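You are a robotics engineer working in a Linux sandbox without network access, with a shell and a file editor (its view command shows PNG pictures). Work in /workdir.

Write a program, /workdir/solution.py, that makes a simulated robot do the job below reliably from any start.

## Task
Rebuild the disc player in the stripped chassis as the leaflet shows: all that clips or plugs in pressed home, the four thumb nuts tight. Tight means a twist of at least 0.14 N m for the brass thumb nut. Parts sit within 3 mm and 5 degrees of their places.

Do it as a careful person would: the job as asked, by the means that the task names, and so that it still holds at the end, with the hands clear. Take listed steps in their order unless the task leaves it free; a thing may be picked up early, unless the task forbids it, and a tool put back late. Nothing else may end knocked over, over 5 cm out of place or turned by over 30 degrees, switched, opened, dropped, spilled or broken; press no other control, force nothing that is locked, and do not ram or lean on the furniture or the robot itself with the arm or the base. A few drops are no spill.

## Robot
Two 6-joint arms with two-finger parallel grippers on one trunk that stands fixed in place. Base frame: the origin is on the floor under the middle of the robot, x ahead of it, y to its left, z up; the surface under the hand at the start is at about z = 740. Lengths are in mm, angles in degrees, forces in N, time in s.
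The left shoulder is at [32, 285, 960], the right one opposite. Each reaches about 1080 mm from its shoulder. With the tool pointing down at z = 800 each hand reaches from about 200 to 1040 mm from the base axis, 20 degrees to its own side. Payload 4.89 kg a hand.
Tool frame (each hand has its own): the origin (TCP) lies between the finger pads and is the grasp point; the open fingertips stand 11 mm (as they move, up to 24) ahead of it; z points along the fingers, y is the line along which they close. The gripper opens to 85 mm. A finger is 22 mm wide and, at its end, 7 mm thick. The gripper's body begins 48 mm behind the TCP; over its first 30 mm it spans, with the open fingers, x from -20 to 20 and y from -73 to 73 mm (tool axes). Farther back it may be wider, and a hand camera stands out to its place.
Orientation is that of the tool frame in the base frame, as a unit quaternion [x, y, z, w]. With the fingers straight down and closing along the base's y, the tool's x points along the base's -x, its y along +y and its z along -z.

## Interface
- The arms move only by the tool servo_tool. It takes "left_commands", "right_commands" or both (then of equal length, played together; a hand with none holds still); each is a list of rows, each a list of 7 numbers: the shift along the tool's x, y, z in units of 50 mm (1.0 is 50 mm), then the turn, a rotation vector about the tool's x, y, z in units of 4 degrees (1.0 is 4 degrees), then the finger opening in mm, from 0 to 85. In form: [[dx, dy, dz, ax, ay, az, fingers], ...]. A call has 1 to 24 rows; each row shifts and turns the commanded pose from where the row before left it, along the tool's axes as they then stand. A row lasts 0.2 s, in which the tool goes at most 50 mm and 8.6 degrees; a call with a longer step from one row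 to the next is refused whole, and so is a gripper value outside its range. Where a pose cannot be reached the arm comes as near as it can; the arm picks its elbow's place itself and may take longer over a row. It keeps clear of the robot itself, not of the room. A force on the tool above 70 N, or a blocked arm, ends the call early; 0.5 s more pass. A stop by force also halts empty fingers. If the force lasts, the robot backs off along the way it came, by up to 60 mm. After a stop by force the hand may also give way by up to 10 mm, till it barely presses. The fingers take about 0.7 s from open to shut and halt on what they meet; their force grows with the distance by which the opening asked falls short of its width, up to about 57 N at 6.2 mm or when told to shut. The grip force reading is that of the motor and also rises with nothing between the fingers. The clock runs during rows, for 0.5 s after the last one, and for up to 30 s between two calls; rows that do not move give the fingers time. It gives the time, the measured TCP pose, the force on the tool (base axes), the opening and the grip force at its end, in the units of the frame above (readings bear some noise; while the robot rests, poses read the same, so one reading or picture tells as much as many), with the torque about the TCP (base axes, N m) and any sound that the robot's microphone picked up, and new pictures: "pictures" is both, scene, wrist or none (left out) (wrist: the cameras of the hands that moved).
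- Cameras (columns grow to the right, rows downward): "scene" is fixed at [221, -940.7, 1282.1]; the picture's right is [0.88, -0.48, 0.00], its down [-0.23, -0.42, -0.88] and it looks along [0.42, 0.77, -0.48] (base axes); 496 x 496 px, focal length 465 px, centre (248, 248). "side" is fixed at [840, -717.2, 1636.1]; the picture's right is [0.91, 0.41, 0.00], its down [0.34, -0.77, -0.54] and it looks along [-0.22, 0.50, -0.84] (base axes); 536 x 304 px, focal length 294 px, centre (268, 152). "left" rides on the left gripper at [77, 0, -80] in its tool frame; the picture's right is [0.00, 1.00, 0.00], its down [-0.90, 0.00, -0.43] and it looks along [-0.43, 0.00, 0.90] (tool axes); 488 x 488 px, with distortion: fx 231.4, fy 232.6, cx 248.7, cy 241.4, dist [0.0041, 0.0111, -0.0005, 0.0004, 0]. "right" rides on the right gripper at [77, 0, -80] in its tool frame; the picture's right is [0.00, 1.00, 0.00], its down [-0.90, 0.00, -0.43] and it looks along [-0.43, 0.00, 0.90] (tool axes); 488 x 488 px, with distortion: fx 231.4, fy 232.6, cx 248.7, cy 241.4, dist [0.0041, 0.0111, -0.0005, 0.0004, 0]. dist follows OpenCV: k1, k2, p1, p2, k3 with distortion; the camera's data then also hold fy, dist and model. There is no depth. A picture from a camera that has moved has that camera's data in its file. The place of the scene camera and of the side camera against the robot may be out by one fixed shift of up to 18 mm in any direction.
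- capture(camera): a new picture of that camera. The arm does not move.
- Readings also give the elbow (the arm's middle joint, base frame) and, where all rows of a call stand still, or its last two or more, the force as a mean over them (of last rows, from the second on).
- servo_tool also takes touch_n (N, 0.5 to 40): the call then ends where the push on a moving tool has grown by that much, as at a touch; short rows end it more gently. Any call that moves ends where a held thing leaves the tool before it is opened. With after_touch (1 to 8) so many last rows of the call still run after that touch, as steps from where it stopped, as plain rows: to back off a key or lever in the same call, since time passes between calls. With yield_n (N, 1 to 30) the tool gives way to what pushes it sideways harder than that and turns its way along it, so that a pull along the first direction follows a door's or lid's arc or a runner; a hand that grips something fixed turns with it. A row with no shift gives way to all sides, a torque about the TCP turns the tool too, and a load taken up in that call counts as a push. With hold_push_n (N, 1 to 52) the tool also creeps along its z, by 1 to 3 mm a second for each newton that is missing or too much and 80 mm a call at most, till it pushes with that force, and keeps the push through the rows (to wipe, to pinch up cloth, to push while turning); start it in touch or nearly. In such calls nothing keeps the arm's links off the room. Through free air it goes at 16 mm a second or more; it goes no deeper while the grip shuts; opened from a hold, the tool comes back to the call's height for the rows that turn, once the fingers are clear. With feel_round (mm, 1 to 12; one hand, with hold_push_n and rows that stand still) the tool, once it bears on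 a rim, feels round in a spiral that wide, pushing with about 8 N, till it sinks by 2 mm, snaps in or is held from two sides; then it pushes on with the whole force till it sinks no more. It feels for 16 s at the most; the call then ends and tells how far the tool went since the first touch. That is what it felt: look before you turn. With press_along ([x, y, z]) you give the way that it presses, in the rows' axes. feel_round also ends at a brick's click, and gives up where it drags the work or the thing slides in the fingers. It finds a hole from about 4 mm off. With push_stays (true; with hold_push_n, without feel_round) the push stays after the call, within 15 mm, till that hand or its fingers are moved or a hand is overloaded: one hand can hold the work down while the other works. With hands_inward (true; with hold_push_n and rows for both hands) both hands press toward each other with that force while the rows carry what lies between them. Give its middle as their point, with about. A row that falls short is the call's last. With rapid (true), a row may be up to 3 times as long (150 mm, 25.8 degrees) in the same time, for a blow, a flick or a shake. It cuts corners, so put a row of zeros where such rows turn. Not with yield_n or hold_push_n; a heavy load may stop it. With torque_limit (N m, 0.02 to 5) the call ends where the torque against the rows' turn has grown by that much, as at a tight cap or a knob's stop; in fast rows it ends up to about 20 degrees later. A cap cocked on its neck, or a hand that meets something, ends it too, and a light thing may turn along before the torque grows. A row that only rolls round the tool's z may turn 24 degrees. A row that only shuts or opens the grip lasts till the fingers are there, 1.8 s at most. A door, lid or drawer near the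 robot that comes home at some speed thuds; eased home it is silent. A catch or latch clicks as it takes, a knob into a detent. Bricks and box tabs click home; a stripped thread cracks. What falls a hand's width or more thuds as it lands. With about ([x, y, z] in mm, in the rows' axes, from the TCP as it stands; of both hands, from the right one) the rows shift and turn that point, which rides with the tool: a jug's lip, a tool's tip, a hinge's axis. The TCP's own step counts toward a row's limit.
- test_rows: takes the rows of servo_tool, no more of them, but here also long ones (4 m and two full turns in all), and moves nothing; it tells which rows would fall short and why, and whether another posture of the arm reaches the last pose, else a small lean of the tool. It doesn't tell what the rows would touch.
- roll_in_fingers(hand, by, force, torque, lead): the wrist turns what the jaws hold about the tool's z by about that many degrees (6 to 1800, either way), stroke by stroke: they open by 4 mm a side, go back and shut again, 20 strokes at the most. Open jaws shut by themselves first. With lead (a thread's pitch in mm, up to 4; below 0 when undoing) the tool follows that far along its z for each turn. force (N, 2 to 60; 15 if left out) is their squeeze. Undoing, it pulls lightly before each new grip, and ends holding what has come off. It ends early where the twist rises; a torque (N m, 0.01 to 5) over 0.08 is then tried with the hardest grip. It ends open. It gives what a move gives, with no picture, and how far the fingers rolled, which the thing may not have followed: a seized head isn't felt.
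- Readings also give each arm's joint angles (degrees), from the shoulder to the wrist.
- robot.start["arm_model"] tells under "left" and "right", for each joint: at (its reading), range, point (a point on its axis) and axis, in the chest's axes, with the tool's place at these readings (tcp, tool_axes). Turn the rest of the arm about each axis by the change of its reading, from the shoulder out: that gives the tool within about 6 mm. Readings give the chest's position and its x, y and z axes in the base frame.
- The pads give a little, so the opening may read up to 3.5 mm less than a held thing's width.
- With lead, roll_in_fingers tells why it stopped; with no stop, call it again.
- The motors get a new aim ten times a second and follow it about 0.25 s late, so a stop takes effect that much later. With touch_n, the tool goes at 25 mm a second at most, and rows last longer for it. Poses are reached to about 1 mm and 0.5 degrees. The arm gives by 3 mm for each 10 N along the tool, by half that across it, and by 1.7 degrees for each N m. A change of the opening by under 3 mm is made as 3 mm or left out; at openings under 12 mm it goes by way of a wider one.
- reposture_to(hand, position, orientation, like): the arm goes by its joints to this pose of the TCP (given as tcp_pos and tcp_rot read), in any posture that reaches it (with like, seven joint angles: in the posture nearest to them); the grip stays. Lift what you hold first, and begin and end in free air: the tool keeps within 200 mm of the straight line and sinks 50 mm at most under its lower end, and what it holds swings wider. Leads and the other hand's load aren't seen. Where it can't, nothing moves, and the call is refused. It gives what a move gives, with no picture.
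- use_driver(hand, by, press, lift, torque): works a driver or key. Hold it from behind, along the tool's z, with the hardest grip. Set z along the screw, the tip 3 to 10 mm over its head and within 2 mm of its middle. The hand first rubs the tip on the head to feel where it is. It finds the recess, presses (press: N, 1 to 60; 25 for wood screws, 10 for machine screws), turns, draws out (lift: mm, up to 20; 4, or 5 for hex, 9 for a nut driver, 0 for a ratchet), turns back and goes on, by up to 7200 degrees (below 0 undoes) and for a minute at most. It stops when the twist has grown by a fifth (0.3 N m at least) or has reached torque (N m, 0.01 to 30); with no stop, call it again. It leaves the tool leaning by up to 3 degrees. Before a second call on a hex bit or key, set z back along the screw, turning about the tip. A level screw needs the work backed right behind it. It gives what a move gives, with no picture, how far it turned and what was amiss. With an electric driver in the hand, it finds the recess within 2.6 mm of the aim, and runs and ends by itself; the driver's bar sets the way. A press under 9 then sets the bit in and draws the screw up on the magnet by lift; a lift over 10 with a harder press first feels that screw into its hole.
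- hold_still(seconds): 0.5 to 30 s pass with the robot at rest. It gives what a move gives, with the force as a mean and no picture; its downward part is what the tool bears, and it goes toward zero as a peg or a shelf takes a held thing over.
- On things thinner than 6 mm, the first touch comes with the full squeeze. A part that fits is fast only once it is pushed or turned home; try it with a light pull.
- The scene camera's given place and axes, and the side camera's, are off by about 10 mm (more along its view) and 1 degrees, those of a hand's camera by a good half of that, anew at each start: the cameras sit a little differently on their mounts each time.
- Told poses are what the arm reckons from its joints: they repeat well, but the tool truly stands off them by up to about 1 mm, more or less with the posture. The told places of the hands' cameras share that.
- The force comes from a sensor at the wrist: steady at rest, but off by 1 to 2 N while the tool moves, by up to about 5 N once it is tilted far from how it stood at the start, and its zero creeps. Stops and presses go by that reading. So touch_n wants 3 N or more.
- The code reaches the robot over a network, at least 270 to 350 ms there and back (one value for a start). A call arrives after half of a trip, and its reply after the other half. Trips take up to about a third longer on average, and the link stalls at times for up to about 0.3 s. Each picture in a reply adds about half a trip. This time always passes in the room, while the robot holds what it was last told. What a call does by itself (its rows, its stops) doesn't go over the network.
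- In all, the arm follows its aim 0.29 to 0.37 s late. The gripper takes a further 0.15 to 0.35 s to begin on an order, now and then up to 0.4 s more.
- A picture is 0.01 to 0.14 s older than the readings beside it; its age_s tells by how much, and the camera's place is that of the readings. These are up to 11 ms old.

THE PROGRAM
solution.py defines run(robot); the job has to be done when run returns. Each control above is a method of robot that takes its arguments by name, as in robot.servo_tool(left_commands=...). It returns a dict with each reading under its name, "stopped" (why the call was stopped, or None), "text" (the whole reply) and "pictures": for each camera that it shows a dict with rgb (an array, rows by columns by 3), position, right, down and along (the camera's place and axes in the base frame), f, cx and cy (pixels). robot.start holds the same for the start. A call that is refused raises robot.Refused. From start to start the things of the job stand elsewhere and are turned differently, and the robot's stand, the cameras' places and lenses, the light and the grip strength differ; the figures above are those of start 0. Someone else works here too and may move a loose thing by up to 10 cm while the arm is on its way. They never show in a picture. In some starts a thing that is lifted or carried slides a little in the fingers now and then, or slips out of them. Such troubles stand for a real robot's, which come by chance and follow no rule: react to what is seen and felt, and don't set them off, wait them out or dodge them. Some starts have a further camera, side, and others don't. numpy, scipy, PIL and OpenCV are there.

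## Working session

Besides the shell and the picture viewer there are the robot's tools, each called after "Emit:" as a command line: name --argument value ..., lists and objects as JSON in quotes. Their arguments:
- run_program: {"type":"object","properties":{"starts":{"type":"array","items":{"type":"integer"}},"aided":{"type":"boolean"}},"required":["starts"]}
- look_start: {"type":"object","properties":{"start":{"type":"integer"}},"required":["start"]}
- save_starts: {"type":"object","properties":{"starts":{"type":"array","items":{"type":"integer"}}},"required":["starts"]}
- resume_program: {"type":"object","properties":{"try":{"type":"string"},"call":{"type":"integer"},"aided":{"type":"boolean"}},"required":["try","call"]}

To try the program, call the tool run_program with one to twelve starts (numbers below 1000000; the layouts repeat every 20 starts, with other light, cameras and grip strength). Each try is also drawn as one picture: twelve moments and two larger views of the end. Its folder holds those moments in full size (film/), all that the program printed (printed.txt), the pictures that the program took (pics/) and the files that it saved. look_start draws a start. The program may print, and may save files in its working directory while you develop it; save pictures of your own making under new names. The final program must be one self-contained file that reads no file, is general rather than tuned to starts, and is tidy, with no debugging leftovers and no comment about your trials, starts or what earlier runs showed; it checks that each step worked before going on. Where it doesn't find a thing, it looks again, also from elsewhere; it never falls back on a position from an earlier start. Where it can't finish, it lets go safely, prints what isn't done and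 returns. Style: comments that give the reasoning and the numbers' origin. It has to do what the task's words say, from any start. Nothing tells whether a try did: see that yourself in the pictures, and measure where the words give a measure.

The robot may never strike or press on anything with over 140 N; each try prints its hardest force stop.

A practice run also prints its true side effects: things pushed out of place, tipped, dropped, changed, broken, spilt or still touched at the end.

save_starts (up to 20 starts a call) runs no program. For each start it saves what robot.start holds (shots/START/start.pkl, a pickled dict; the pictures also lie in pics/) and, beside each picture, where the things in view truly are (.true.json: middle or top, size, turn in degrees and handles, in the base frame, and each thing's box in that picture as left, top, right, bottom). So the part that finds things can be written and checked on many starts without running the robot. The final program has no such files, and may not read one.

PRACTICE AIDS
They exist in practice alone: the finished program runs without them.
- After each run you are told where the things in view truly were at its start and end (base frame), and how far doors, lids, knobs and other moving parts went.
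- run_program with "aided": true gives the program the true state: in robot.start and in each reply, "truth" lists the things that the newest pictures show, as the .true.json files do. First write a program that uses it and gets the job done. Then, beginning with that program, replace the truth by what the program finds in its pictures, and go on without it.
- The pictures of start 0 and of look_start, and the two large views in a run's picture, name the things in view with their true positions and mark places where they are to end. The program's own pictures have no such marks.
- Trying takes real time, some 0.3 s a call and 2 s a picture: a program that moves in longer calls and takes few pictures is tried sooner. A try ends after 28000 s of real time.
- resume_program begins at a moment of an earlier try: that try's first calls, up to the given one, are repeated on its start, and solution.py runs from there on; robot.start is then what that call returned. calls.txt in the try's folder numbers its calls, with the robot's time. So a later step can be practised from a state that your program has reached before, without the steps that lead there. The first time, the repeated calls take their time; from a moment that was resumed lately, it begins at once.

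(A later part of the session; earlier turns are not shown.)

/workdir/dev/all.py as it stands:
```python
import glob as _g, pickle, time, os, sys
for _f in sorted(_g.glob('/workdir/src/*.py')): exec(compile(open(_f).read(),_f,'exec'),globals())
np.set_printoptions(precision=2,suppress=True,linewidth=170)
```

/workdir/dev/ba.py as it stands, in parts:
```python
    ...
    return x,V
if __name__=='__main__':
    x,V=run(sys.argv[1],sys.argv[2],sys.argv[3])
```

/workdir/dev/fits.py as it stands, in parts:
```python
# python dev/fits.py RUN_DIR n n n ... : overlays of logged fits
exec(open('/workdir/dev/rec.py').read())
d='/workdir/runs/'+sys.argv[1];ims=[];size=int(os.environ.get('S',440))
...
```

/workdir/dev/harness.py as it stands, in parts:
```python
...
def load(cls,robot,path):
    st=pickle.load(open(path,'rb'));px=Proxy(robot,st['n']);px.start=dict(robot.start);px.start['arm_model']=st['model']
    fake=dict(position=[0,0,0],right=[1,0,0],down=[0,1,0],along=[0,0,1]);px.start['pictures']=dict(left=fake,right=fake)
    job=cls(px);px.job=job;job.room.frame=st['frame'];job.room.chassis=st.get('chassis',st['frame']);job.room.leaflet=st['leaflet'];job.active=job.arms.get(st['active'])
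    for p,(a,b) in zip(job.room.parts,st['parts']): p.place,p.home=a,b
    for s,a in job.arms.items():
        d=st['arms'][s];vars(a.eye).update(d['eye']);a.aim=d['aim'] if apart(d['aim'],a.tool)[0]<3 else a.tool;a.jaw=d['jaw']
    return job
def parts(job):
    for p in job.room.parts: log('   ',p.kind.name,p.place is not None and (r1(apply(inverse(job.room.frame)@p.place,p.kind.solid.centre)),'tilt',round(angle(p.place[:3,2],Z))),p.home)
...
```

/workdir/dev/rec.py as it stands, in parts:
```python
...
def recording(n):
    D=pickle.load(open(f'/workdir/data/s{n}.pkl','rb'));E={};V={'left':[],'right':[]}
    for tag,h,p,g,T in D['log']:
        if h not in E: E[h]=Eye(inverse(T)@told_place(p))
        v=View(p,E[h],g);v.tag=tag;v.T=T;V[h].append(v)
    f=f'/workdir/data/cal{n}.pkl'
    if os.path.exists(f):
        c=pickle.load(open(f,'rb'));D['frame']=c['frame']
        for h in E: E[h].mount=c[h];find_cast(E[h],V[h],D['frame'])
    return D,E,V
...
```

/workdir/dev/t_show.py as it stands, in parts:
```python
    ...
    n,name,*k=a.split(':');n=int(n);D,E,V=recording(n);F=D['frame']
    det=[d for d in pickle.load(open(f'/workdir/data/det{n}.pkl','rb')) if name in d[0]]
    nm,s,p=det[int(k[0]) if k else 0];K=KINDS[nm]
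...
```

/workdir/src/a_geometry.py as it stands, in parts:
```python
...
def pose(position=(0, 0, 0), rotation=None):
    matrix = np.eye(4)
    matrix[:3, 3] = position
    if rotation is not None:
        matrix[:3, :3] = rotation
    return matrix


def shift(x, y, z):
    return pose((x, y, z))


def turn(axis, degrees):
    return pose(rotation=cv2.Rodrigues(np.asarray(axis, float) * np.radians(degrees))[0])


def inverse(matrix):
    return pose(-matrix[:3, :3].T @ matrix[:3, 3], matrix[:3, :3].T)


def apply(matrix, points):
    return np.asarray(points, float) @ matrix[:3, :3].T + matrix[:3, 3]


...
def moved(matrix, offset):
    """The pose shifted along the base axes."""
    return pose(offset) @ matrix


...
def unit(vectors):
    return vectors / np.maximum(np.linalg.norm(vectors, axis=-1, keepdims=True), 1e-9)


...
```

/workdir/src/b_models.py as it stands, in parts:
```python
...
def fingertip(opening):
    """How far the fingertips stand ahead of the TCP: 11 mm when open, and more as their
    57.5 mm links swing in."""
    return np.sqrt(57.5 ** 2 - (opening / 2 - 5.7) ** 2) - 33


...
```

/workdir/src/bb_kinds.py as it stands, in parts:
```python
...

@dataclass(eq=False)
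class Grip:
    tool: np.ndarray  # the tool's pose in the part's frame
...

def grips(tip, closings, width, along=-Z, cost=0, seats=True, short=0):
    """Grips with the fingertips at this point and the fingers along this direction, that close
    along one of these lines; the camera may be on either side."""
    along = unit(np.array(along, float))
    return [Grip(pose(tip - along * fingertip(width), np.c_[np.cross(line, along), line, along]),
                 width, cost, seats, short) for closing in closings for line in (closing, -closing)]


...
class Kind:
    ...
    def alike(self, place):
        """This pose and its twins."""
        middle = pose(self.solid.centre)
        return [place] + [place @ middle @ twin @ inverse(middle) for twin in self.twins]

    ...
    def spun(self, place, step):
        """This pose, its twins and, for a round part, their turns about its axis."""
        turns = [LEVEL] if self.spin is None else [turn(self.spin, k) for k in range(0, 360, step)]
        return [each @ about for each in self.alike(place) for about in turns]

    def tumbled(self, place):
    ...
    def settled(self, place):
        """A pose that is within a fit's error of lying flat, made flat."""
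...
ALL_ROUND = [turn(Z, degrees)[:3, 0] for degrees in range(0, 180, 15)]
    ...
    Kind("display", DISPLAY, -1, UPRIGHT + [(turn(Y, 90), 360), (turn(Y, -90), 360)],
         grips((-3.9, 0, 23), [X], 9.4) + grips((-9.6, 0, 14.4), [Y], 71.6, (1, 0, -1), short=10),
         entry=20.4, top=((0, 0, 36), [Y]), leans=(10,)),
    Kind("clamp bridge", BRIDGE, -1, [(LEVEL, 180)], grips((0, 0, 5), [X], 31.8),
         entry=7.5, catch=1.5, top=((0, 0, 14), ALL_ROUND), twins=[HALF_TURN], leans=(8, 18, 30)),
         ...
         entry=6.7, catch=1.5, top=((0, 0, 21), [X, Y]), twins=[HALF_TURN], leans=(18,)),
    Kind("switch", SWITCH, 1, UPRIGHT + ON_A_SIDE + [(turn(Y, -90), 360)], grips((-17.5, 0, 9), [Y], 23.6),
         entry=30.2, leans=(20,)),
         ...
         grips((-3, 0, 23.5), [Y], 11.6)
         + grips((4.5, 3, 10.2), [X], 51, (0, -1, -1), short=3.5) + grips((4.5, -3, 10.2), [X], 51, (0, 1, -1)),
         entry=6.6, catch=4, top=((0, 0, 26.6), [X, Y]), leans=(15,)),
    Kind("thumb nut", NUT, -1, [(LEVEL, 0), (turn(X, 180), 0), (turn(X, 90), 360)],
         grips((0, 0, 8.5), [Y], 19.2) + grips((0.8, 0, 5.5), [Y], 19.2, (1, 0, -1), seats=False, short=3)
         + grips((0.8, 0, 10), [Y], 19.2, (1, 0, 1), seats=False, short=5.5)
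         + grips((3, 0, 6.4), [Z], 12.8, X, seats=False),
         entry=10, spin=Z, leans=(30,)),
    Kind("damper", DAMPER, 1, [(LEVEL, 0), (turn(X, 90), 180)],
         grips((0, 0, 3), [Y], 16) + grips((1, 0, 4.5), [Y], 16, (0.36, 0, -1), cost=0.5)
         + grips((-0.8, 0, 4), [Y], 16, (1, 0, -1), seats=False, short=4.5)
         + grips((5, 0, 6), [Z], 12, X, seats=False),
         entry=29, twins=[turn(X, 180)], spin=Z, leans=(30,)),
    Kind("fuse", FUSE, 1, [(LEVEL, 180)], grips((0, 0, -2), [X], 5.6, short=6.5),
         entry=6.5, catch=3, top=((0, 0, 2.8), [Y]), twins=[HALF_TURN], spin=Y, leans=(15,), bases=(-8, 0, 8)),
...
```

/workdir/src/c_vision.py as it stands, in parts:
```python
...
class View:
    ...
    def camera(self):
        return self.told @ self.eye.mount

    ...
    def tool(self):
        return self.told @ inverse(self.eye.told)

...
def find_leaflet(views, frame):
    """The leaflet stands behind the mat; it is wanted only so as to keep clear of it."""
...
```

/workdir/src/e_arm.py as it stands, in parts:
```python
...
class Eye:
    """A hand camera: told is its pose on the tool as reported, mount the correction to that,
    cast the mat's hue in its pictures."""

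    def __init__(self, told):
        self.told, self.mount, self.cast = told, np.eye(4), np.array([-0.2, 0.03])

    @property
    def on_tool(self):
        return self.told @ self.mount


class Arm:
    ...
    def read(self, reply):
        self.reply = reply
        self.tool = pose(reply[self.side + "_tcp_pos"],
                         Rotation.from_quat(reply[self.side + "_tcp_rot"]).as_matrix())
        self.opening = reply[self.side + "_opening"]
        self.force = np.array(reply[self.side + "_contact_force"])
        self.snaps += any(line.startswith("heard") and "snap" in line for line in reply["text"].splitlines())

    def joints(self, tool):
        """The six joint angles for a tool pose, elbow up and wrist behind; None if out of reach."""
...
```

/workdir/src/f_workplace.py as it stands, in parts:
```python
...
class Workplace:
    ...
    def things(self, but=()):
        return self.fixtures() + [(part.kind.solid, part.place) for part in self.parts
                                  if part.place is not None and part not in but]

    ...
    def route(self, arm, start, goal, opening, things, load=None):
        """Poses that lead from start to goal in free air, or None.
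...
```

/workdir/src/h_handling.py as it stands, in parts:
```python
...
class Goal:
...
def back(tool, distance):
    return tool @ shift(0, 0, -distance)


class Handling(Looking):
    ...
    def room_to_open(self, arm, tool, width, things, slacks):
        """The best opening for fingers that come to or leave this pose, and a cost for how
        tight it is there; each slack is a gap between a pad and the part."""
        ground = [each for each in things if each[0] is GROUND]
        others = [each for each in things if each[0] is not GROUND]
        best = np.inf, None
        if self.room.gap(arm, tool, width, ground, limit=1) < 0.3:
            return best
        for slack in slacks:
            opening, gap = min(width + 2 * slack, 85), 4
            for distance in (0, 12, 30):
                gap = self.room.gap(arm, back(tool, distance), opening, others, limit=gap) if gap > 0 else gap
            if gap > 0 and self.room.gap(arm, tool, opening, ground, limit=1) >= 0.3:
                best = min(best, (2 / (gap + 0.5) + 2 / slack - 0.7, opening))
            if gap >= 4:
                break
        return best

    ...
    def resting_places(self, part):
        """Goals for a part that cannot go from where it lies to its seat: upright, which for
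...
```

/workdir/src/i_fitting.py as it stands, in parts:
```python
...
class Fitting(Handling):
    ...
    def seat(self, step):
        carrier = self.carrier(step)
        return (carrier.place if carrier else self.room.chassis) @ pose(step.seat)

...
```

```bash
cd /workdir && cat > src/j_job.py <<'E'
# ---------------------------------------------------------------------------------------------
# The job
# ---------------------------------------------------------------------------------------------

class Job(Fitting):
    def choose(self, step, shunned):
        """The best next move for a step: a part of its kind to the seat, or else to a place
        from which it can get there."""
        kind = KINDS[step.name]
        loose = [part for part in self.room.parts if part.kind is kind and not part.home and part.place is not None]
        seats = [Goal(place, 0, "seat") for place in kind.spun(self.seat(step), 30)
                 if kind.solid is not FUSE or place[2, 2] > 0.99]
        for goals in (lambda part: seats, self.resting_places):
            plans = [plan for plan in (self.plan(part, goals(part), shunned) for part in loose) if plan]
            if plans:
                return min(plans, key=lambda plan: plan.cost)
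        return None
E
cat > dev/t_plan.py <<'E'
exec(open('/workdir/dev/rec.py').read())
class Fake: pass
def job_of(n):
    D=pickle.load(open(f'/workdir/data/s{n}.pkl','rb'));c=pickle.load(open(f'/workdir/data/cal{n}.pkl','rb'));r=Fake();r.start=dict(D['start']);r.start['text']=''
    fake=dict(position=[0,0,0],right=[1,0,0],down=[0,1,0],along=[0,0,1]);r.start['pictures']=dict(left=fake,right=fake)
    job=Job(r);R=job.room;R.frame=R.chassis=c['frame']
    for name,s,p in pickle.load(open(f'/workdir/data/det{n}.pkl','rb')):
        next(q for q in R.parts if q.kind.name==name and q.place is None).place=KINDS[name].settled(p)
    R.parts[17].place=R.frame@shift(157,40,0)
    return job
def dry(job,plan):
    R=job.room;arm=plan.arm;K=plan.part.kind;tool=plan.start@plan.grip.tool;hold=inverse(plan.grip.tool);msg=''
    park=shift(400,arm.sign*330,1000)@DOWN;things=R.things();at=park;n=0
    for options in ([(-60, 0, -55), (0, 55, -50), (0, -55, -50), (-30, 0, -70), (0, 0, -80)],[(0, 0, -30), (0, 0, -40)]):
        for o in options:
            spot=tool@shift(*o)
            if R.gap(arm,spot,85,things)>5 and R.route(arm,at,spot,85,things): at=spot;n+=1;break
    if n<2: msg+=f'!look{n}'
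    over=moved(plan.goal.place,Z*(K.entry+6 if plan.goal.kind!='mat' else plan.grip.short+15))@plan.grip.tool
    if not R.route(arm,moved(tool,20*Z),over,plan.grip.width,R.things([plan.part]),(K.solid,hold)): msg+='!carry'
    plan.part.place=plan.goal.place
    if not R.route(arm,back(moved(plan.goal.place@plan.grip.tool,plan.grip.short*Z),30),park,plan.grip.width+5,R.things()): msg+='!leave'
    return msg
if __name__=='__main__':
  for n in map(int,sys.argv[1:]):
    job=job_of(n);line='';t0=time.time()
    for step in STEPS:
        chain=[]
        for _ in range(4):
            plan=job.choose(step,())
            if not plan:
                p=next(p for p in job.room.parts if p.kind.name==step.name and not p.home);L=inverse(job.room.frame)@p.place
                chain.append(f'NONE{apply(L,p.kind.solid.centre).round().astype(int).tolist()}z{L[:3,2].round(1).tolist()}'.replace(' ',''));p.place=job.seat(step);p.home=True;break
            chain.append(f'{plan.arm.side[0]}{plan.part.kind.grips.index(plan.grip)//2}{plan.goal.kind[0]}{plan.cost:.1f}'+dry(job,plan))
            if plan.goal.kind=='seat': plan.part.home=True;break
        if len(chain)>1 or not plan or plan.cost>3 or '!' in chain[0]: line+=f' {step.name.split()[-1][:4] if "board" not in step.name else step.name[:4]}:'+'>'.join(chain)
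    print(n-20,f'{time.time()-t0:.0f}s',line,flush=True)
E
(python dev/t_plan.py $(seq 20 29) > /tmp/a.txt 2>&1 & python dev/t_plan.py $(seq 30 39) > /tmp/b.txt 2>&1; wait); cat /tmp/a.txt /tmp/b.txt
```

```text
0 12s  tune:r2h3.9>r0s3.7 damp:NONE[27,447,0]z[0.0,1.0,-0.0] disp:NONE[216,-431,2]z[0.8,0.5,-0.1]
1 10s  fuse:NONE[224,283,-5]z[-0.0,-0.0,1.0] tune:r2h4.7>r0s2.0 damp:NONE[-122,334,-2]z[-0.1,-0.0,1.0] nut:NONE[-124,-420,1]z[-0.7,-0.0,0.7] disp:r1s4.1
2 13s  tune:r2h2.9>r0s2.0 disp:r1s4.3
3 9s  tune:r2h3.5>r0s2.0 damp:NONE[51,453,-1]z[0.7,-0.7,0.0] disp:r1s3.0
4 8s  swit:NONE[192,450,11]z[-0.0,0.4,0.9] tune:r2h2.7>r0s2.0 damp:NONE[-104,448,0]z[0.0,1.0,0.0] damp:NONE[103,449,-2]z[1.0,0.1,0.2] brid:NONE[203,-446,5]z[0.0,-0.6,0.8] disp:r1s3.5
5 11s  tune:r2h3.2>r0s2.0 disp:NONE[199,-431,4]z[0.6,-0.8,-0.0]
6 9s  fuse:NONE[215,250,-3]z[0.3,0.0,0.9] tune:r2h7.0!look1>r0s2.0 damp:NONE[217,324,-1]z[1.0,0.0,0.1] damp:NONE[-109,452,-1]z[-0.0,1.0,-0.0]
7 10s  fuse:NONE[217,250,-5]z[0.3,-0.1,1.0] tune:r2h3.4>r0s2.0 disp:NONE[199,-413,5]z[1.0,-0.2,-0.0]
8 11s  swit:NONE[44,449,12]z[0.0,0.4,0.9] fuse:NONE[216,364,-5]z[0.3,-0.1,1.0] tune:r2h3.3>r0s2.0 disp:r1s4.3
9 9s  fuse:NONE[194,301,3]z[-0.0,0.0,1.0] damp:NONE[-46,448,-3]z[-0.0,0.0,1.0] damp:NONE[185,451,-2]z[0.2,-1.0,-0.2] disp:r1s3.6
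10 11s  tune:r2h3.4>r0s2.0 damp:NONE[-122,209,-1]z[-0.0,-0.0,1.0] damp:NONE[174,447,1]z[0.0,1.0,0.0] brid:NONE[215,-336,4]z[0.3,-0.0,1.0] disp:NONE[147,-221,6]z[1.0,0.1,0.1]
11 10s  damp:NONE[19,449,2]z[-0.0,0.6,0.8] damp:NONE[126,452,0]z[0.0,-1.0,-0.0] disp:r1s3.9
12 11s  fuse:l0s3.9 tune:r2h3.8>r0s2.0 damp:NONE[61,449,-2]z[-0.0,0.0,1.0] disp:NONE[213,-402,4]z[0.9,-0.4,-0.1]
13 10s  cool:r1m1.6>r0s1.4 damp:NONE[-125,250,-2]z[-0.0,-0.0,1.0] disp:r1s4.4
14 11s  swit:NONE[63,453,11]z[0.0,0.3,1.0] fuse:NONE[15,345,3]z[0.0,0.1,1.0] tune:r2h3.4>r0s2.0
15 12s  tune:NONE[102,-294,8]z[0.1,1.0,-0.1]
16 11s  tune:NONE[110,-254,6]z[-0.9,-0.4,-0.0] brid:NONE[187,-331,7]z[0.0,-0.0,1.0]
17 9s  tune:r2h2.7>r0s2.0 damp:NONE[215,302,-3]z[-0.0,0.0,1.0] damp:NONE[-11,456,-1]z[0.2,1.0,-0.0] disp:r1s3.4
18 10s  tune:r2h3.3>r0s2.0 damp:NONE[66,449,-2]z[1.0,0.2,0.1] disp:r1s3.9
19 11s  fuse:NONE[167,380,5]z[0.0,0.1,1.0] tune:r2h3.1>r0s2.0 disp:r1s3.7
```

```bash
cd /workdir && python - <<'E'
p='src/bb_kinds.py';s=open(p).read()
i=s.index('def grips(');j=s.index('@dataclass(eq=False)\nclass Kind')
s=s[:i]+'''def grips(tip, closings, width, along=-Z, cost=0, seats=True, short=0, aside=()):
    """Grips with the fingertips at this point and the fingers along this direction, that close
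    along one of these lines; the camera may be on either side. Where room is short, the
    fingers may also stand aside by one of these distances."""
    along, found = unit(np.array(along, float)), []
    for closing, offset in itertools.product(closings, (0, *aside)):
        centre = tip - along * fingertip(width) + offset * np.cross(closing, along)
        found += [Grip(pose(centre, np.c_[np.cross(line, along), line, along]), width, cost + abs(offset) / 8, seats, short)
                  for line in (closing, -closing)]
    return found


'''+s[j:]
s=s.replace('''        turns = [LEVEL] if self.spin is None else [turn(self.spin, k) for k in range(0, 360, step)]
        return [each @ about for each in self.alike(place) for about in turns]
''','''        if self.spin is None:
            return self.alike(place)
        poses = []
        for each in self.alike(place):
            down = each[:3, :3].T @ (0.01, 0, -1)  # the first turn has its x straight down, or else ahead
            phase = np.degrees(np.arctan2(down @ np.cross(self.spin, X), down @ X))
            poses += [each @ turn(self.spin, phase + k) for k in range(0, 360, step)]
        return poses
''')
s=s.replace('''grips((-9.6, 0, 14.4), [Y], 71.6, (1, 0, -1), short=10),''','''grips((-9.6, 0, 14.4), [Y], 71.6, (1, 0, -1), short=10)
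         + grips((-1.8, 0, 22.2), [Z], 20.3, X, seats=False, aside=(-20, 20)),''')
s=s.replace('''grips((0, 0, 5), [X], 31.8),''','''grips((0, 0, 5), [X], 31.8) + grips((0, 0, 9), ALL_ROUND, 31.8, cost=0.7),''')
s=s.replace('''grips((-17.5, 0, 9), [Y], 23.6),''','''
         grips((-17.5, 0, 9), [Y], 23.6) + grips((-17.5, 0, 16), [Y], 23.6, cost=0.5),''')
s=s.replace('''grips((4.5, -3, 10.2), [X], 51, (0, 1, -1)),''','''grips((4.5, -3, 10.2), [X], 51, (0, 1, -1))
         + grips((4.5, -3, 18), [X], 51, -Y, seats=False) + grips((4.5, 3, 18), [X], 51, Y, seats=False),''')
s=s.replace('''grips((0, 0, 8.5), [Y], 19.2) + ''','''grips((0, 0, 8.5), [Y], 19.2) + grips((5, 0, 5), [Y], 19.2, seats=False)
         + ''')
s=s.replace('''grips((3, 0, 6.4), [Z], 12.8, X, seats=False)''','''grips((3, 0, 6.4), [Z], 12.8, X, seats=False, aside=(-6, 6))''')
s=s.replace('''grips((0, 0, 3), [Y], 16) + ''','''grips((0, 0, 3), [Y], 16, aside=(6,)) + ''')
s=s.replace('''grips((5, 0, 6), [Z], 12, X, seats=False)''','''grips((5, 0, 6), [Z], 12, X, seats=False, aside=(-6, 6))''')
s=s.replace('''grips((0, 0, -2), [X], 5.6, short=6.5)''','''grips((0, 0, -2), [X], 5.6, short=6.5, aside=(-8, 8))''')
open(p,'w').write(s)
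p='src/h_handling.py';s=open(p).read()
s=s.replace('''        best = np.inf, None
        if self.room.gap(arm, tool, width, ground, limit=1) < 0.3:
            return best
''','''        best = np.inf, None

        def clears_ground(opening):  # the tips may brush it, but must miss the mat's edge
            return self.room.gap(arm, moved(tool, 1.7 * Z), opening, ground, limit=1) >= 1

        if not clears_ground(width):
            return best
''')
s=s.replace("if gap > 0 and self.room.gap(arm, tool, opening, ground, limit=1) >= 0.3:","if gap > 0 and clears_ground(opening):")
open(p,'w').write(s)
E
cat >> dev/t_plan.py <<'E'
def why(job,part,goals):
    from collections import Counter
    R=job.room;K=part.kind;things=R.things([part]);names={id(v):k for k,v in globals().items() if isinstance(v,Solid)}
    def blk(arm,tool,w,sl):
        if tool[2,2]>=-.3: return None
        if arm.joints(tool) is None or arm.joints(back(tool,45)) is None: return 'reach'
        if R.gap(arm,tool,w,[])<0: return 'arm'
        g=[(min(R.gap(arm,t,o,[th],limit=4) for t,o in ([(moved(tool,1.7*Z),w),(moved(tool,1.7*Z),min(85,w+2*sl))] if th[0] is GROUND else [(back(tool,d),min(85,w+2*sl)) for d in(0,12,30)]))-(th[0] is GROUND),names[id(th[0])]) for th in things];m=min(g)
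        return 'ok' if m[0]>=0 else f'{m[1]}{m[0]:.0f}'
    for k,g in enumerate(K.grips):
        if k%2: continue
        a=Counter(blk(arm,s@gg.tool,g.width,2.5) for arm in [job.arms[1 if (inverse(R.frame)@part.place)[1,3]>0 else -1]] for gg in K.grips[k:k+2] for s in (K.spun(part.place,15) if K.spin is not None else [part.place]));a.pop(None,0)
        b=Counter(blk(arm,moved(o.place@gg.tool,g.short*Z),g.width,2) for arm in [job.arms[1 if (inverse(R.frame)@part.place)[1,3]>0 else -1]] for gg in K.grips[k:k+2] for o in goals if g.seats or o.kind=='mat');b.pop(None,0)
        if a: print('    grip',k//2,dict(a.most_common(5)),'ok' in a,'->',dict(b.most_common(4)))
E
python - <<'E'
s=open('/workdir/dev/t_plan.py').read()
i=s.index("if __name__");j=s.index("def why")
s=s[:i]+s[j:]+s[i:j].replace("                chain.append(f'NONE","                if os.environ.get('W'): print('  ',step.name);why(job,p,[Goal(g,0,'seat') for g in p.kind.spun(job.seat(step),30)]+job.resting_places(p))\n                chain.append(f'NONE")
open('/workdir/dev/t_plan.py','w').write(s)
E
export W=1; (python dev/t_plan.py $(seq 20 29) > /tmp/a.txt 2>&1 & python dev/t_plan.py $(seq 30 39) > /tmp/b.txt 2>&1; wait); cat /tmp/a.txt /tmp/b.txt
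```

```text
   damper
    grip 2 {'arm': 8, 'reach': 4} False -> {'reach': 74, 'ok': 44, 'arm': 44, 'CHASSIS-1': 4}
    grip 3 {'arm': 18, 'GROUND-5': 5, 'GROUND-8': 4, 'reach': 2, 'GROUND-23': 2} False -> {'ok': 44, 'reach': 42, 'arm': 30, 'CHASSIS-4': 4}
    grip 4 {'arm': 18, 'reach': 10, 'GROUND-5': 8} False -> {'ok': 92, 'reach': 4}
    grip 5 {'arm': 19, 'reach': 9, 'GROUND-5': 6, 'GROUND-7': 1, 'GROUND-8': 1} False -> {'ok': 82, 'reach': 14}
    grip 6 {'arm': 19, 'reach': 9, 'GROUND-5': 6, 'GROUND-8': 1, 'GROUND-7': 1} False -> {'ok': 82, 'reach': 14}
0 45s  tune:r2h3.9>r0s3.7 damp:NONE[27,447,0]z[0.0,1.0,-0.0] disp:r2m7.0>r1s3.0
   damper
    grip 0 {'GROUND-4': 46, 'reach': 2} False -> {'ok': 62, 'CHASSIS-1': 6, 'reach': 4}
    grip 1 {'GROUND-4': 41, 'GROUND-3': 2, 'GROUND-1': 2, 'reach': 2, 'GROUND-0': 1} False -> {'ok': 57, 'reach': 12, 'CHASSIS-1': 2, 'CHASSIS-2': 1}
    grip 2 {'GROUND-5': 30, 'GROUND-4': 5, 'GROUND-2': 4, 'GROUND-0': 3, 'GROUND-1': 2} False -> {'reach': 74, 'ok': 44, 'arm': 40, 'CHASSIS-1': 4}
    grip 3 {'GROUND-5': 17, 'arm': 12, 'reach': 11, 'GROUND-8': 2, 'GROUND-4': 2} False -> {'ok': 46, 'reach': 44, 'arm': 30, 'CHASSIS-4': 4}
1 52s  tune:r2h4.7>r0s2.0 damp:NONE[-122,334,-2]z[-0.1,-0.0,1.0] nut:r2m1.7>r0s1.0 disp:r1s4.1
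2 16s  tune:r2h2.9>r0s2.0 disp:r1s4.3
   damper
    grip 2 {'reach': 9, 'BRIDGE-inf': 2, 'arm': 1} False -> {'reach': 80, 'ok': 48, 'arm': 32, 'CHASSIS-1': 4}
    grip 3 {'arm': 20, 'reach': 6, 'GROUND-6': 3, 'GROUND-4': 2, 'GROUND-5': 2} False -> {'ok': 50, 'reach': 49, 'arm': 24, 'CHASSIS-3': 3}
    grip 4 {'arm': 24, 'GROUND-4': 6, 'GROUND-5': 4, 'DRIVE-8': 2} False -> {'ok': 92, 'reach': 4}
    grip 5 {'arm': 24, 'GROUND-2': 5, 'GROUND-5': 4, 'GROUND-8': 1, 'DRIVE-8': 1} False -> {'ok': 92, 'reach': 4}
    grip 6 {'arm': 24, 'GROUND-2': 5, 'GROUND-5': 4, 'DRIVE-9': 1, 'DRIVE-8': 1} False -> {'ok': 92, 'reach': 4}
3 46s  tune:r2h3.5>r0s2.0 damp:NONE[51,453,-1]z[0.7,-0.7,0.0] disp:r1s3.0
   switch
    grip 0 {'arm': 2} False -> {'reach': 26, 'ok': 24}
    grip 1 {'arm': 2} False -> {'reach': 26, 'ok': 24}
   damper
    grip 2 {'arm': 9, 'reach': 3} False -> {'reach': 80, 'ok': 54, 'arm': 34}
    grip 3 {'arm': 17, 'reach': 3, 'GROUND-4': 3, 'GROUND-9': 3, 'GROUND-6': 2} False -> {'reach': 63, 'ok': 34, 'arm': 24, 'CHASSIS-3': 3}
    grip 4 {'arm': 22, 'reach': 10, 'GROUND-5': 4} False -> {'reach': 52, 'ok': 44}
    grip 5 {'arm': 22, 'reach': 10, 'GROUND-7': 1, 'GROUND-9': 1, 'GROUND-5': 1} False -> {'reach': 52, 'ok': 44}
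    grip 6 {'arm': 22, 'reach': 10, 'GROUND-4': 1, 'GROUND-5': 1, 'GROUND-9': 1} False -> {'reach': 52, 'ok': 44}
   damper
    grip 2 {'reach': 18} False -> {'reach': 80, 'ok': 41, 'arm': 38, 'CHASSIS-1': 4}
    grip 3 {'arm': 19, 'reach': 10, 'GROUND-5': 2, 'GROUND-6': 2, 'GROUND-19': 1} False -> {'reach': 57, 'ok': 38, 'arm': 30, 'CHASSIS-3': 3}
    grip 4 {'arm': 16, 'BRIDGE-inf': 4, 'GROUND-4': 4, 'GROUND-5': 4, 'GROUND-6': 4} False -> {'reach': 52, 'ok': 44}
    grip 5 {'arm': 18, 'GROUND-5': 4, 'GROUND-2': 4, 'GROUND-8': 2, 'GROUND-11': 2} False -> {'reach': 52, 'ok': 44}
    grip 6 {'arm': 18, 'GROUND-2': 4, 'GROUND-5': 4, 'GROUND-1': 2, 'GROUND-27': 2} False -> {'reach': 52, 'ok': 44}
4 56s  swit:NONE[192,450,11]z[-0.0,0.4,0.9] tune:r2h2.7>r0s2.0 damp:NONE[-104,448,0]z[0.0,1.0,0.0] damp:NONE[103,449,-2]z[1.0,0.1,0.2] disp:r1s3.5
5 14s  tune:r2h3.2>r0s2.0 disp:r2m7.0>r1s3.0
   fuse
    grip 0 {'reach': 12, 'GROUND-5': 8, 'LEAFLET-8': 4, 'GROUND-4': 4, 'HOLDERS-10': 4} False -> {'ok': 54, 'MAINS-1': 4, 'MAINS-0': 4, 'SWITCH-16': 4}
    grip 1 {'reach': 12, 'GROUND-5': 6, 'GROUND-3': 4, 'arm': 4, 'GROUND-6': 2} False -> {'ok': 50, 'MAINS-1': 8, 'MAINS-2': 4, 'SWITCH-16': 4}
    grip 2 {'reach': 12, 'GROUND-5': 6, 'arm': 4, 'GROUND-3': 4, 'LEAFLET-10': 2} False -> {'ok': 50, 'MAINS-1': 8, 'MAINS-2': 4, 'SWITCH-16': 4}
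   damper
    grip 2 {'reach': 14} False -> {'reach': 80, 'ok': 56, 'arm': 32}
    grip 3 {'reach': 21, 'arm': 8, 'GROUND-12': 2, 'GROUND-8': 1} False -> {'ok': 55, 'reach': 45, 'arm': 24, 'CHASSIS-1': 5}
    grip 4 {'GROUND-5': 18, 'GROUND-4': 4, 'arm': 4, 'BRIDGE-inf': 4, 'LEAFLET-15': 2} False -> {'ok': 92, 'reach': 4}
    grip 5 {'GROUND-5': 9, 'GROUND-4': 8, 'GROUND-7': 4, 'arm': 4, 'BRIDGE-inf': 4} False -> {'ok': 92, 'reach': 4}
    grip 6 {'GROUND-5': 9, 'GROUND-4': 8, 'arm': 4, 'BRIDGE-inf': 4, 'GROUND-7': 4} False -> {'ok': 92, 'reach': 4}
   damper
    grip 2 {'arm': 7, 'reach': 5} False -> {'reach': 80, 'ok': 48, 'arm': 32, 'CHASSIS-1': 4}
    grip 3 {'arm': 17, 'GROUND-6': 4, 'GROUND-9': 4, 'reach': 3, 'GROUND-24': 2} True -> {'ok': 55, 'reach': 45, 'arm': 24, 'CHASSIS-1': 5}
    grip 4 {'GROUND-5': 12, 'reach': 12, 'arm': 8, 'GROUND-4': 4} False -> {'ok': 92, 'reach': 4}
    grip 5 {'reach': 12, 'GROUND-5': 11, 'arm': 10, 'GROUND-7': 1, 'GROUND-9': 1} False -> {'ok': 92, 'reach': 4}
    grip 6 {'reach': 12, 'GROUND-5': 11, 'arm': 10, 'GROUND-4': 1, 'GROUND-9': 1} False -> {'ok': 92, 'reach': 4}
6 98s  fuse:NONE[215,250,-3]z[0.3,0.0,0.9] tune:r2h7.0!look1>r0s2.0 damp:NONE[217,324,-1]z[1.0,0.0,0.1] damp:NONE[-109,452,-1]z[-0.0,1.0,-0.0]
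   fuse
    grip 0 {'reach': 12, 'GROUND-5': 8, 'LEAFLET-16': 4, 'GROUND-4': 4, 'HOLDERS-10': 4} False -> {'ok': 54, 'MAINS-1': 4, 'MAINS-0': 4, 'SWITCH-16': 4}
    grip 1 {'reach': 12, 'GROUND-5': 8, 'arm': 4, 'LEAFLET-11': 2, 'GROUND-3': 2} False -> {'ok': 50, 'MAINS-1': 8, 'MAINS-2': 4, 'SWITCH-16': 4}
    grip 2 {'reach': 12, 'GROUND-5': 8, 'arm': 4, 'LEAFLET-19': 2, 'GROUND-9': 2} False -> {'ok': 50, 'MAINS-1': 8, 'MAINS-2': 4, 'SWITCH-16': 4}
7 29s  fuse:NONE[217,250,-5]z[0.3,-0.1,1.0] tune:r2h3.4>r0s2.0 disp:r2m7.3>r1s3.0
   switch
    grip 0 {'arm': 2} False -> {'ok': 50}
    grip 1 {'arm': 2} False -> {'ok': 50}
   fuse
    grip 0 {'reach': 12, 'GROUND-5': 12, 'GROUND-3': 4, 'GROUND-8': 4, 'arm': 4} False -> {'ok': 56, 'MAINS-1': 4, 'MAINS-0': 4, 'SWITCH-16': 4}
    grip 1 {'reach': 12, 'GROUND-5': 10, 'GROUND-3': 6, 'GROUND-8': 4, 'arm': 4} False -> {'ok': 52, 'MAINS-1': 8, 'MAINS-2': 4, 'SWITCH-16': 4}
    grip 2 {'reach': 12, 'GROUND-5': 10, 'GROUND-3': 6, 'GROUND-8': 4, 'arm': 4} False -> {'ok': 52, 'MAINS-1': 8, 'MAINS-2': 4, 'SWITCH-16': 4}
8 34s  swit:NONE[44,449,12]z[0.0,0.4,0.9] fuse:NONE[216,364,-5]z[0.3,-0.1,1.0] tune:r2h3.3>r0s2.0 disp:r1s4.3
   fuse
    grip 0 {'reach': 16, 'HOLDERS-3': 8, 'arm': 4, 'GROUND-5': 4, 'GROUND-4': 4} False -> {'ok': 54, 'reach': 6, 'MAINS-1': 4, 'MAINS-0': 4}
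    grip 1 {'reach': 16, 'arm': 4, 'GROUND-5': 4, 'GROUND-4': 4, 'HOLDERS-2': 4} False -> {'ok': 50, 'MAINS-1': 8, 'reach': 6, 'MAINS-2': 4}
    grip 2 {'reach': 16, 'arm': 4, 'GROUND-5': 4, 'GROUND-4': 4, 'HOLDERS-3': 4} False -> {'ok': 50, 'MAINS-1': 8, 'reach': 6, 'MAINS-2': 4}
   damper
    grip 0 {'GROUND-5': 42, 'GROUND-4': 4, 'reach': 2} False -> {'ok': 70, 'reach': 2}
    grip 1 {'GROUND-5': 38, 'arm': 8, 'reach': 2} False -> {'ok': 70, 'reach': 2}
    grip 2 {'arm': 23, 'GROUND-5': 13, 'GROUND-4': 8, 'GROUND-3': 2, 'reach': 2} False -> {'reach': 78, 'ok': 56, 'arm': 32, 'BRIDGE-inf': 2}
    grip 3 {'GROUND-5': 24, 'arm': 19, 'reach': 3, 'DRIVE-7': 1, 'DRIVE-9': 1} False -> {'reach': 70, 'ok': 43, 'arm': 18, 'CHASSIS-9': 3}
   damper
    grip 2 {'reach': 10, 'arm': 8} False -> {'reach': 79, 'ok': 49, 'arm': 34, 'CHASSIS-1': 4}
    grip 3 {'arm': 14, 'reach': 12, 'GROUND-4': 1, 'GROUND-5': 1, 'GROUND-8': 1} False -> {'reach': 69, 'ok': 45, 'arm': 18, 'CHASSIS-9': 3}
    grip 4 {'reach': 26, 'GROUND-5': 6, 'arm': 2, 'GROUND-6': 2} False -> {'ok': 96}
    grip 5 {'reach': 25, 'GROUND-5': 6, 'arm': 3, 'GROUND-8': 1, 'GROUND-11': 1} False -> {'ok': 96}
    grip 6 {'reach': 25, 'GROUND-5': 6, 'arm': 3, 'GROUND-11': 1, 'GROUND-8': 1} False -> {'ok': 96}
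9 95s  fuse:NONE[194,301,3]z[-0.0,0.0,1.0] damp:NONE[-46,448,-3]z[-0.0,0.0,1.0] damp:NONE[185,451,-2]z[0.2,-1.0,-0.2] disp:r1s3.6
   damper
    grip 2 {'reach': 8, 'arm': 4} False -> {'reach': 105, 'ok': 30, 'arm': 26, 'BRIDGE-inf': 4}
    grip 3 {'reach': 18, 'arm': 10, 'GROUND-5': 2, 'GROUND-8': 2, 'HOLDERS-5': 2} False -> {'reach': 85, 'ok': 36, 'arm': 20, 'CHASSIS-14': 3}
    grip 4 {'reach': 26, 'arm': 6, 'GROUND-3': 2, 'GROUND-5': 2} False -> {'reach': 52, 'ok': 44}
    grip 5 {'reach': 25, 'arm': 6, 'GROUND-3': 2, 'GROUND-4': 2, 'GROUND-5': 1} False -> {'reach': 52, 'ok': 44}
    grip 6 {'reach': 25, 'arm': 6, 'GROUND-3': 2, 'GROUND-4': 2, 'GROUND-5': 1} False -> {'reach': 52, 'ok': 44}
   clamp bridge
    grip 0 {'reach': 2} False -> {'ok': 50, 'reach': 2}
    grip 1 {'reach': 2} False -> {'ok': 50, 'reach': 2}
    grip 2 {'reach': 2} False -> {'ok': 48, 'reach': 4}
    grip 3 {'reach': 2} False -> {'ok': 50, 'reach': 2}
    grip 4 {'reach': 2} False -> {'ok': 48, 'reach': 4}
    grip 5 {'reach': 2} False -> {'ok': 50, 'reach': 2}
    grip 6 {'reach': 2} False -> {'ok': 48, 'reach': 4}
    grip 7 {'reach': 2} False -> {'ok': 50, 'reach': 2}
    grip 8 {'reach': 2} False -> {'ok': 46, 'reach': 6}
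    grip 9 {'reach': 2} False -> {'ok': 50, 'reach': 2}
    grip 10 {'reach': 2} False -> {'ok': 48, 'reach': 4}
    grip 11 {'reach': 2} False -> {'ok': 50, 'reach': 2}
    grip 12 {'reach': 2} False -> {'ok': 48, 'reach': 4}
10 66s  tune:r2h3.4>r0s2.0 damp:NONE[174,447,1]z[0.0,1.0,0.0] brid:NONE[215,-336,4]z[0.3,-0.0,1.0] disp:r2m7.2>r1s3.0
   damper
    grip 0 {'arm': 46, 'reach': 2} False -> {'ok': 70, 'reach': 2}
    grip 1 {'arm': 46, 'reach': 2} False -> {'ok': 70, 'reach': 2}
    grip 2 {'arm': 45, 'reach': 3} False -> {'reach': 69, 'ok': 63, 'arm': 32, 'BRIDGE-inf': 4}
    grip 3 {'reach': 9, 'GROUND-1': 8, 'arm': 5, 'GROUND-2': 4, 'GROUND-0': 2} False -> {'ok': 52, 'reach': 51, 'arm': 12, 'CHASSIS-4': 4}
    grip 4 {'reach': 6, 'GROUND-8': 4, 'GROUND-9': 4, 'GROUND-15': 4, 'arm': 4} False -> {'ok': 92, 'reach': 4}
    grip 5 {'GROUND-7': 7, 'reach': 6, 'arm': 6, 'GROUND-9': 2, 'GROUND-11': 2} False -> {'ok': 92, 'reach': 4}
    grip 6 {'GROUND-7': 7, 'reach': 6, 'arm': 6, 'GROUND-13': 2, 'DRIVE-11': 2} False -> {'ok': 92, 'reach': 4}
   damper
    grip 2 {'reach': 6, 'arm': 6} False -> {'reach': 73, 'ok': 50, 'arm': 34, 'CHASSIS-1': 4}
    grip 3 {'arm': 14, 'reach': 12, 'GROUND-3': 4, 'GROUND-5': 4, 'GROUND-1': 2} False -> {'reach': 51, 'ok': 45, 'arm': 24, 'CHASSIS-8': 3}
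    grip 4 {'GROUND-5': 20, 'reach': 8, 'GROUND-4': 4, 'arm': 4} False -> {'ok': 92, 'reach': 4}
    grip 5 {'GROUND-5': 18, 'reach': 8, 'GROUND-4': 4, 'arm': 4, 'GROUND-7': 2} False -> {'ok': 92, 'reach': 4}
    grip 6 {'GROUND-5': 18, 'reach': 8, 'GROUND-4': 4, 'arm': 4, 'GROUND-7': 2} False -> {'ok': 92, 'reach': 4}
11 86s  damp:NONE[19,449,2]z[-0.0,0.6,0.8] damp:NONE[126,452,0]z[0.0,-1.0,-0.0] disp:r1s3.9
12 14s  fuse:l0s3.9 tune:r2h3.8>r0s2.0 disp:r2m7.2>r1s3.0
13 12s  cool:r1m1.6>r0s1.4 disp:r1s4.4
   switch
    grip 0 {'arm': 2} False -> {'ok': 49, 'reach': 1}
    grip 1 {'arm': 2} False -> {'ok': 49, 'reach': 1}
14 20s  swit:NONE[63,453,11]z[0.0,0.3,1.0] tune:r2h3.4>r0s2.0
15 14s  tune:r4m7.2>r2h3.3>r0s2.0
16 13s  tune:r2h2.8>r1s2.9
   damper
    grip 2 {'reach': 7, 'arm': 5} False -> {'reach': 66, 'ok': 54, 'arm': 38, 'CHASSIS-1': 4}
    grip 3 {'arm': 19, 'reach': 3, 'GROUND-6': 2, 'GROUND-24': 2, 'DRIVE-1': 1} False -> {'ok': 61, 'reach': 33, 'arm': 18, 'BRIDGE-inf': 6}
    grip 4 {'GROUND-3': 12, 'GROUND-5': 10, 'arm': 8, 'GROUND-4': 4, 'GROUND-27': 2} False -> {'ok': 96}
    grip 5 {'GROUND-2': 13, 'arm': 8, 'GROUND-4': 6, 'GROUND-5': 4, 'GROUND-7': 2} False -> {'ok': 96}
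    grip 6 {'GROUND-2': 13, 'arm': 8, 'GROUND-4': 6, 'GROUND-5': 4, 'GROUND-7': 2} False -> {'ok': 96}
17 50s  tune:r2h2.7>r0s2.0 damp:NONE[-11,456,-1]z[0.2,1.0,-0.0] disp:r1s3.4
   damper
    grip 2 {'reach': 14} False -> {'reach': 80, 'ok': 48, 'arm': 32, 'CHASSIS-1': 5}
    grip 3 {'arm': 14, 'reach': 6, 'GROUND-5': 3, 'GROUND-6': 3, 'GROUND-9': 3} False -> {'ok': 59, 'reach': 49, 'arm': 24, 'CHASSIS-6': 3}
    grip 4 {'arm': 20, 'GROUND-4': 8, 'GROUND-5': 4, 'GROUND-6': 2, 'GROUND-26': 2} False -> {'ok': 92, 'reach': 4}
    grip 5 {'arm': 18, 'GROUND-5': 4, 'GROUND-7': 2, 'GROUND-10': 2, 'GROUND-27': 2} False -> {'ok': 92, 'reach': 4}
    grip 6 {'arm': 18, 'GROUND-5': 4, 'GROUND-0': 2, 'GROUND-1': 2, 'GROUND-2': 2} False -> {'ok': 92, 'reach': 4}
18 46s  tune:r2h3.3>r0s2.0 damp:NONE[66,449,-2]z[1.0,0.2,0.1] disp:r1s3.9
19 13s  fuse:l2s3.1 tune:r2h3.1>r0s2.0 disp:r1s3.7
```

```bash
cd /workdir && cat > /tmp/q.py <<'E'
exec(open('/workdir/dev/rec.py').read())
f=f'/workdir/data/leaf.pkl';LF={}
for n in range(20,40):
    D,E,V=recording(n);F=D['frame']
    w,LP=find_leaflet([v for h in V for v in V[h] if v.tag in('over','survey') and (v.tag=='over' or (v.camera[0,3]>F[0,3] and abs(v.camera[1,3]-F[1,3])<330))],F);LF[n]=inverse(F)@LP
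    s=f'{n-20} C{F[:2,3].round().astype(int).tolist()} leaf{LF[n][:2,3].round().astype(int).tolist()}'
    for name,sc,p in pickle.load(open(f'/workdir/data/det{n}.pkl','rb')):
        L=inverse(F)@p;c=apply(L,KINDS[name].solid.centre).round().astype(int).tolist()
        if name=='fuse': s+=f' fuse{c} yaw{np.degrees(np.arctan2(L[1,1],L[0,1]))%180:.0f} sl{np.degrees(np.arcsin(L[2,1])):.0f}'
        if name in('switch','clamp bridge','cooler') and L[2,2]<.99: s+=f' {name}{c} x{L[:3,0].round(1).tolist()} y{L[:3,1].round(1).tolist()}'
    print(s.replace(', ',','))
pickle.dump(LF,open(f,'wb'))
E
python /tmp/q.py
```

```text
0 C[577,-74] leaf[221,10] fuse[233,370,-4] yaw37 sl2
1 C[577,-75] leaf[219,-1] fuse[224,283,-5] yaw136 sl-0
2 C[576,-25] leaf[219,1] fuse[149,432,5] yaw62 sl1
3 C[627,-24] leaf[218,-1] fuse[176,341,3] yaw178 sl2
4 C[627,-75] leaf[219,-1] switch[192,450,11] x[0.0,-0.9,0.4] y[1.0,0.0,-0.0] fuse[109,399,3] yaw98 sl-2 clamp bridge[203,-446,5] x[-0.1,0.8,0.6] y[-1.0,-0.1,-0.0]
5 C[678,-25] leaf[219,0] fuse[169,335,3] yaw175 sl2
6 C[627,-25] leaf[226,-10] fuse[215,250,-3] yaw59 sl12
7 C[578,-74] leaf[217,-2] switch[216,415,11] x[-0.9,0.3,0.3] y[-0.3,-0.9,0.1] fuse[217,250,-5] yaw63 sl0
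8 C[627,24] leaf[219,0] switch[44,449,12] x[1.0,-0.2,0.1] y[0.2,0.9,-0.4] fuse[216,364,-5] yaw75 sl0
9 C[727,25] leaf[228,4] fuse[194,301,3] yaw101 sl1
10 C[727,-75] leaf[223,10] fuse[170,365,4] yaw176 sl4 clamp bridge[215,-336,4] x[-1.0,0.1,0.3] y[-0.1,-1.0,0.0]
11 C[677,75] leaf[219,-1] fuse[200,399,5] yaw44 sl0
12 C[577,25] leaf[218,0] fuse[179,291,12] yaw89 sl-0
13 C[727,25] leaf[223,-23] fuse[40,432,4] yaw126 sl-3
14 C[627,75] leaf[223,27] switch[63,453,11] x[-0.7,0.7,-0.2] y[-0.7,-0.7,0.2] fuse[15,345,3] yaw87 sl5 clamp bridge[208,-350,7] x[0.9,0.3,-0.3] y[-0.2,1.0,0.1]
15 C[577,25] leaf[219,0] fuse[44,424,4] yaw64 sl1 clamp bridge[213,-326,5] x[-1.0,0.2,0.2] y[-0.2,-1.0,0.1]
16 C[677,75] leaf[218,-1] fuse[-118,234,10] yaw91 sl2
17 C[577,25] leaf[219,0] switch[216,422,11] x[-0.8,0.6,0.3] y[-0.5,-0.8,0.2] fuse[189,235,3] yaw88 sl0
18 C[627,-24] leaf[227,-1] switch[220,382,11] x[0.7,0.7,-0.2] y[-0.7,0.7,0.2] fuse[54,425,5] yaw176 sl-2
19 C[677,74] leaf[219,0] fuse[167,380,5] yaw85 sl9
```

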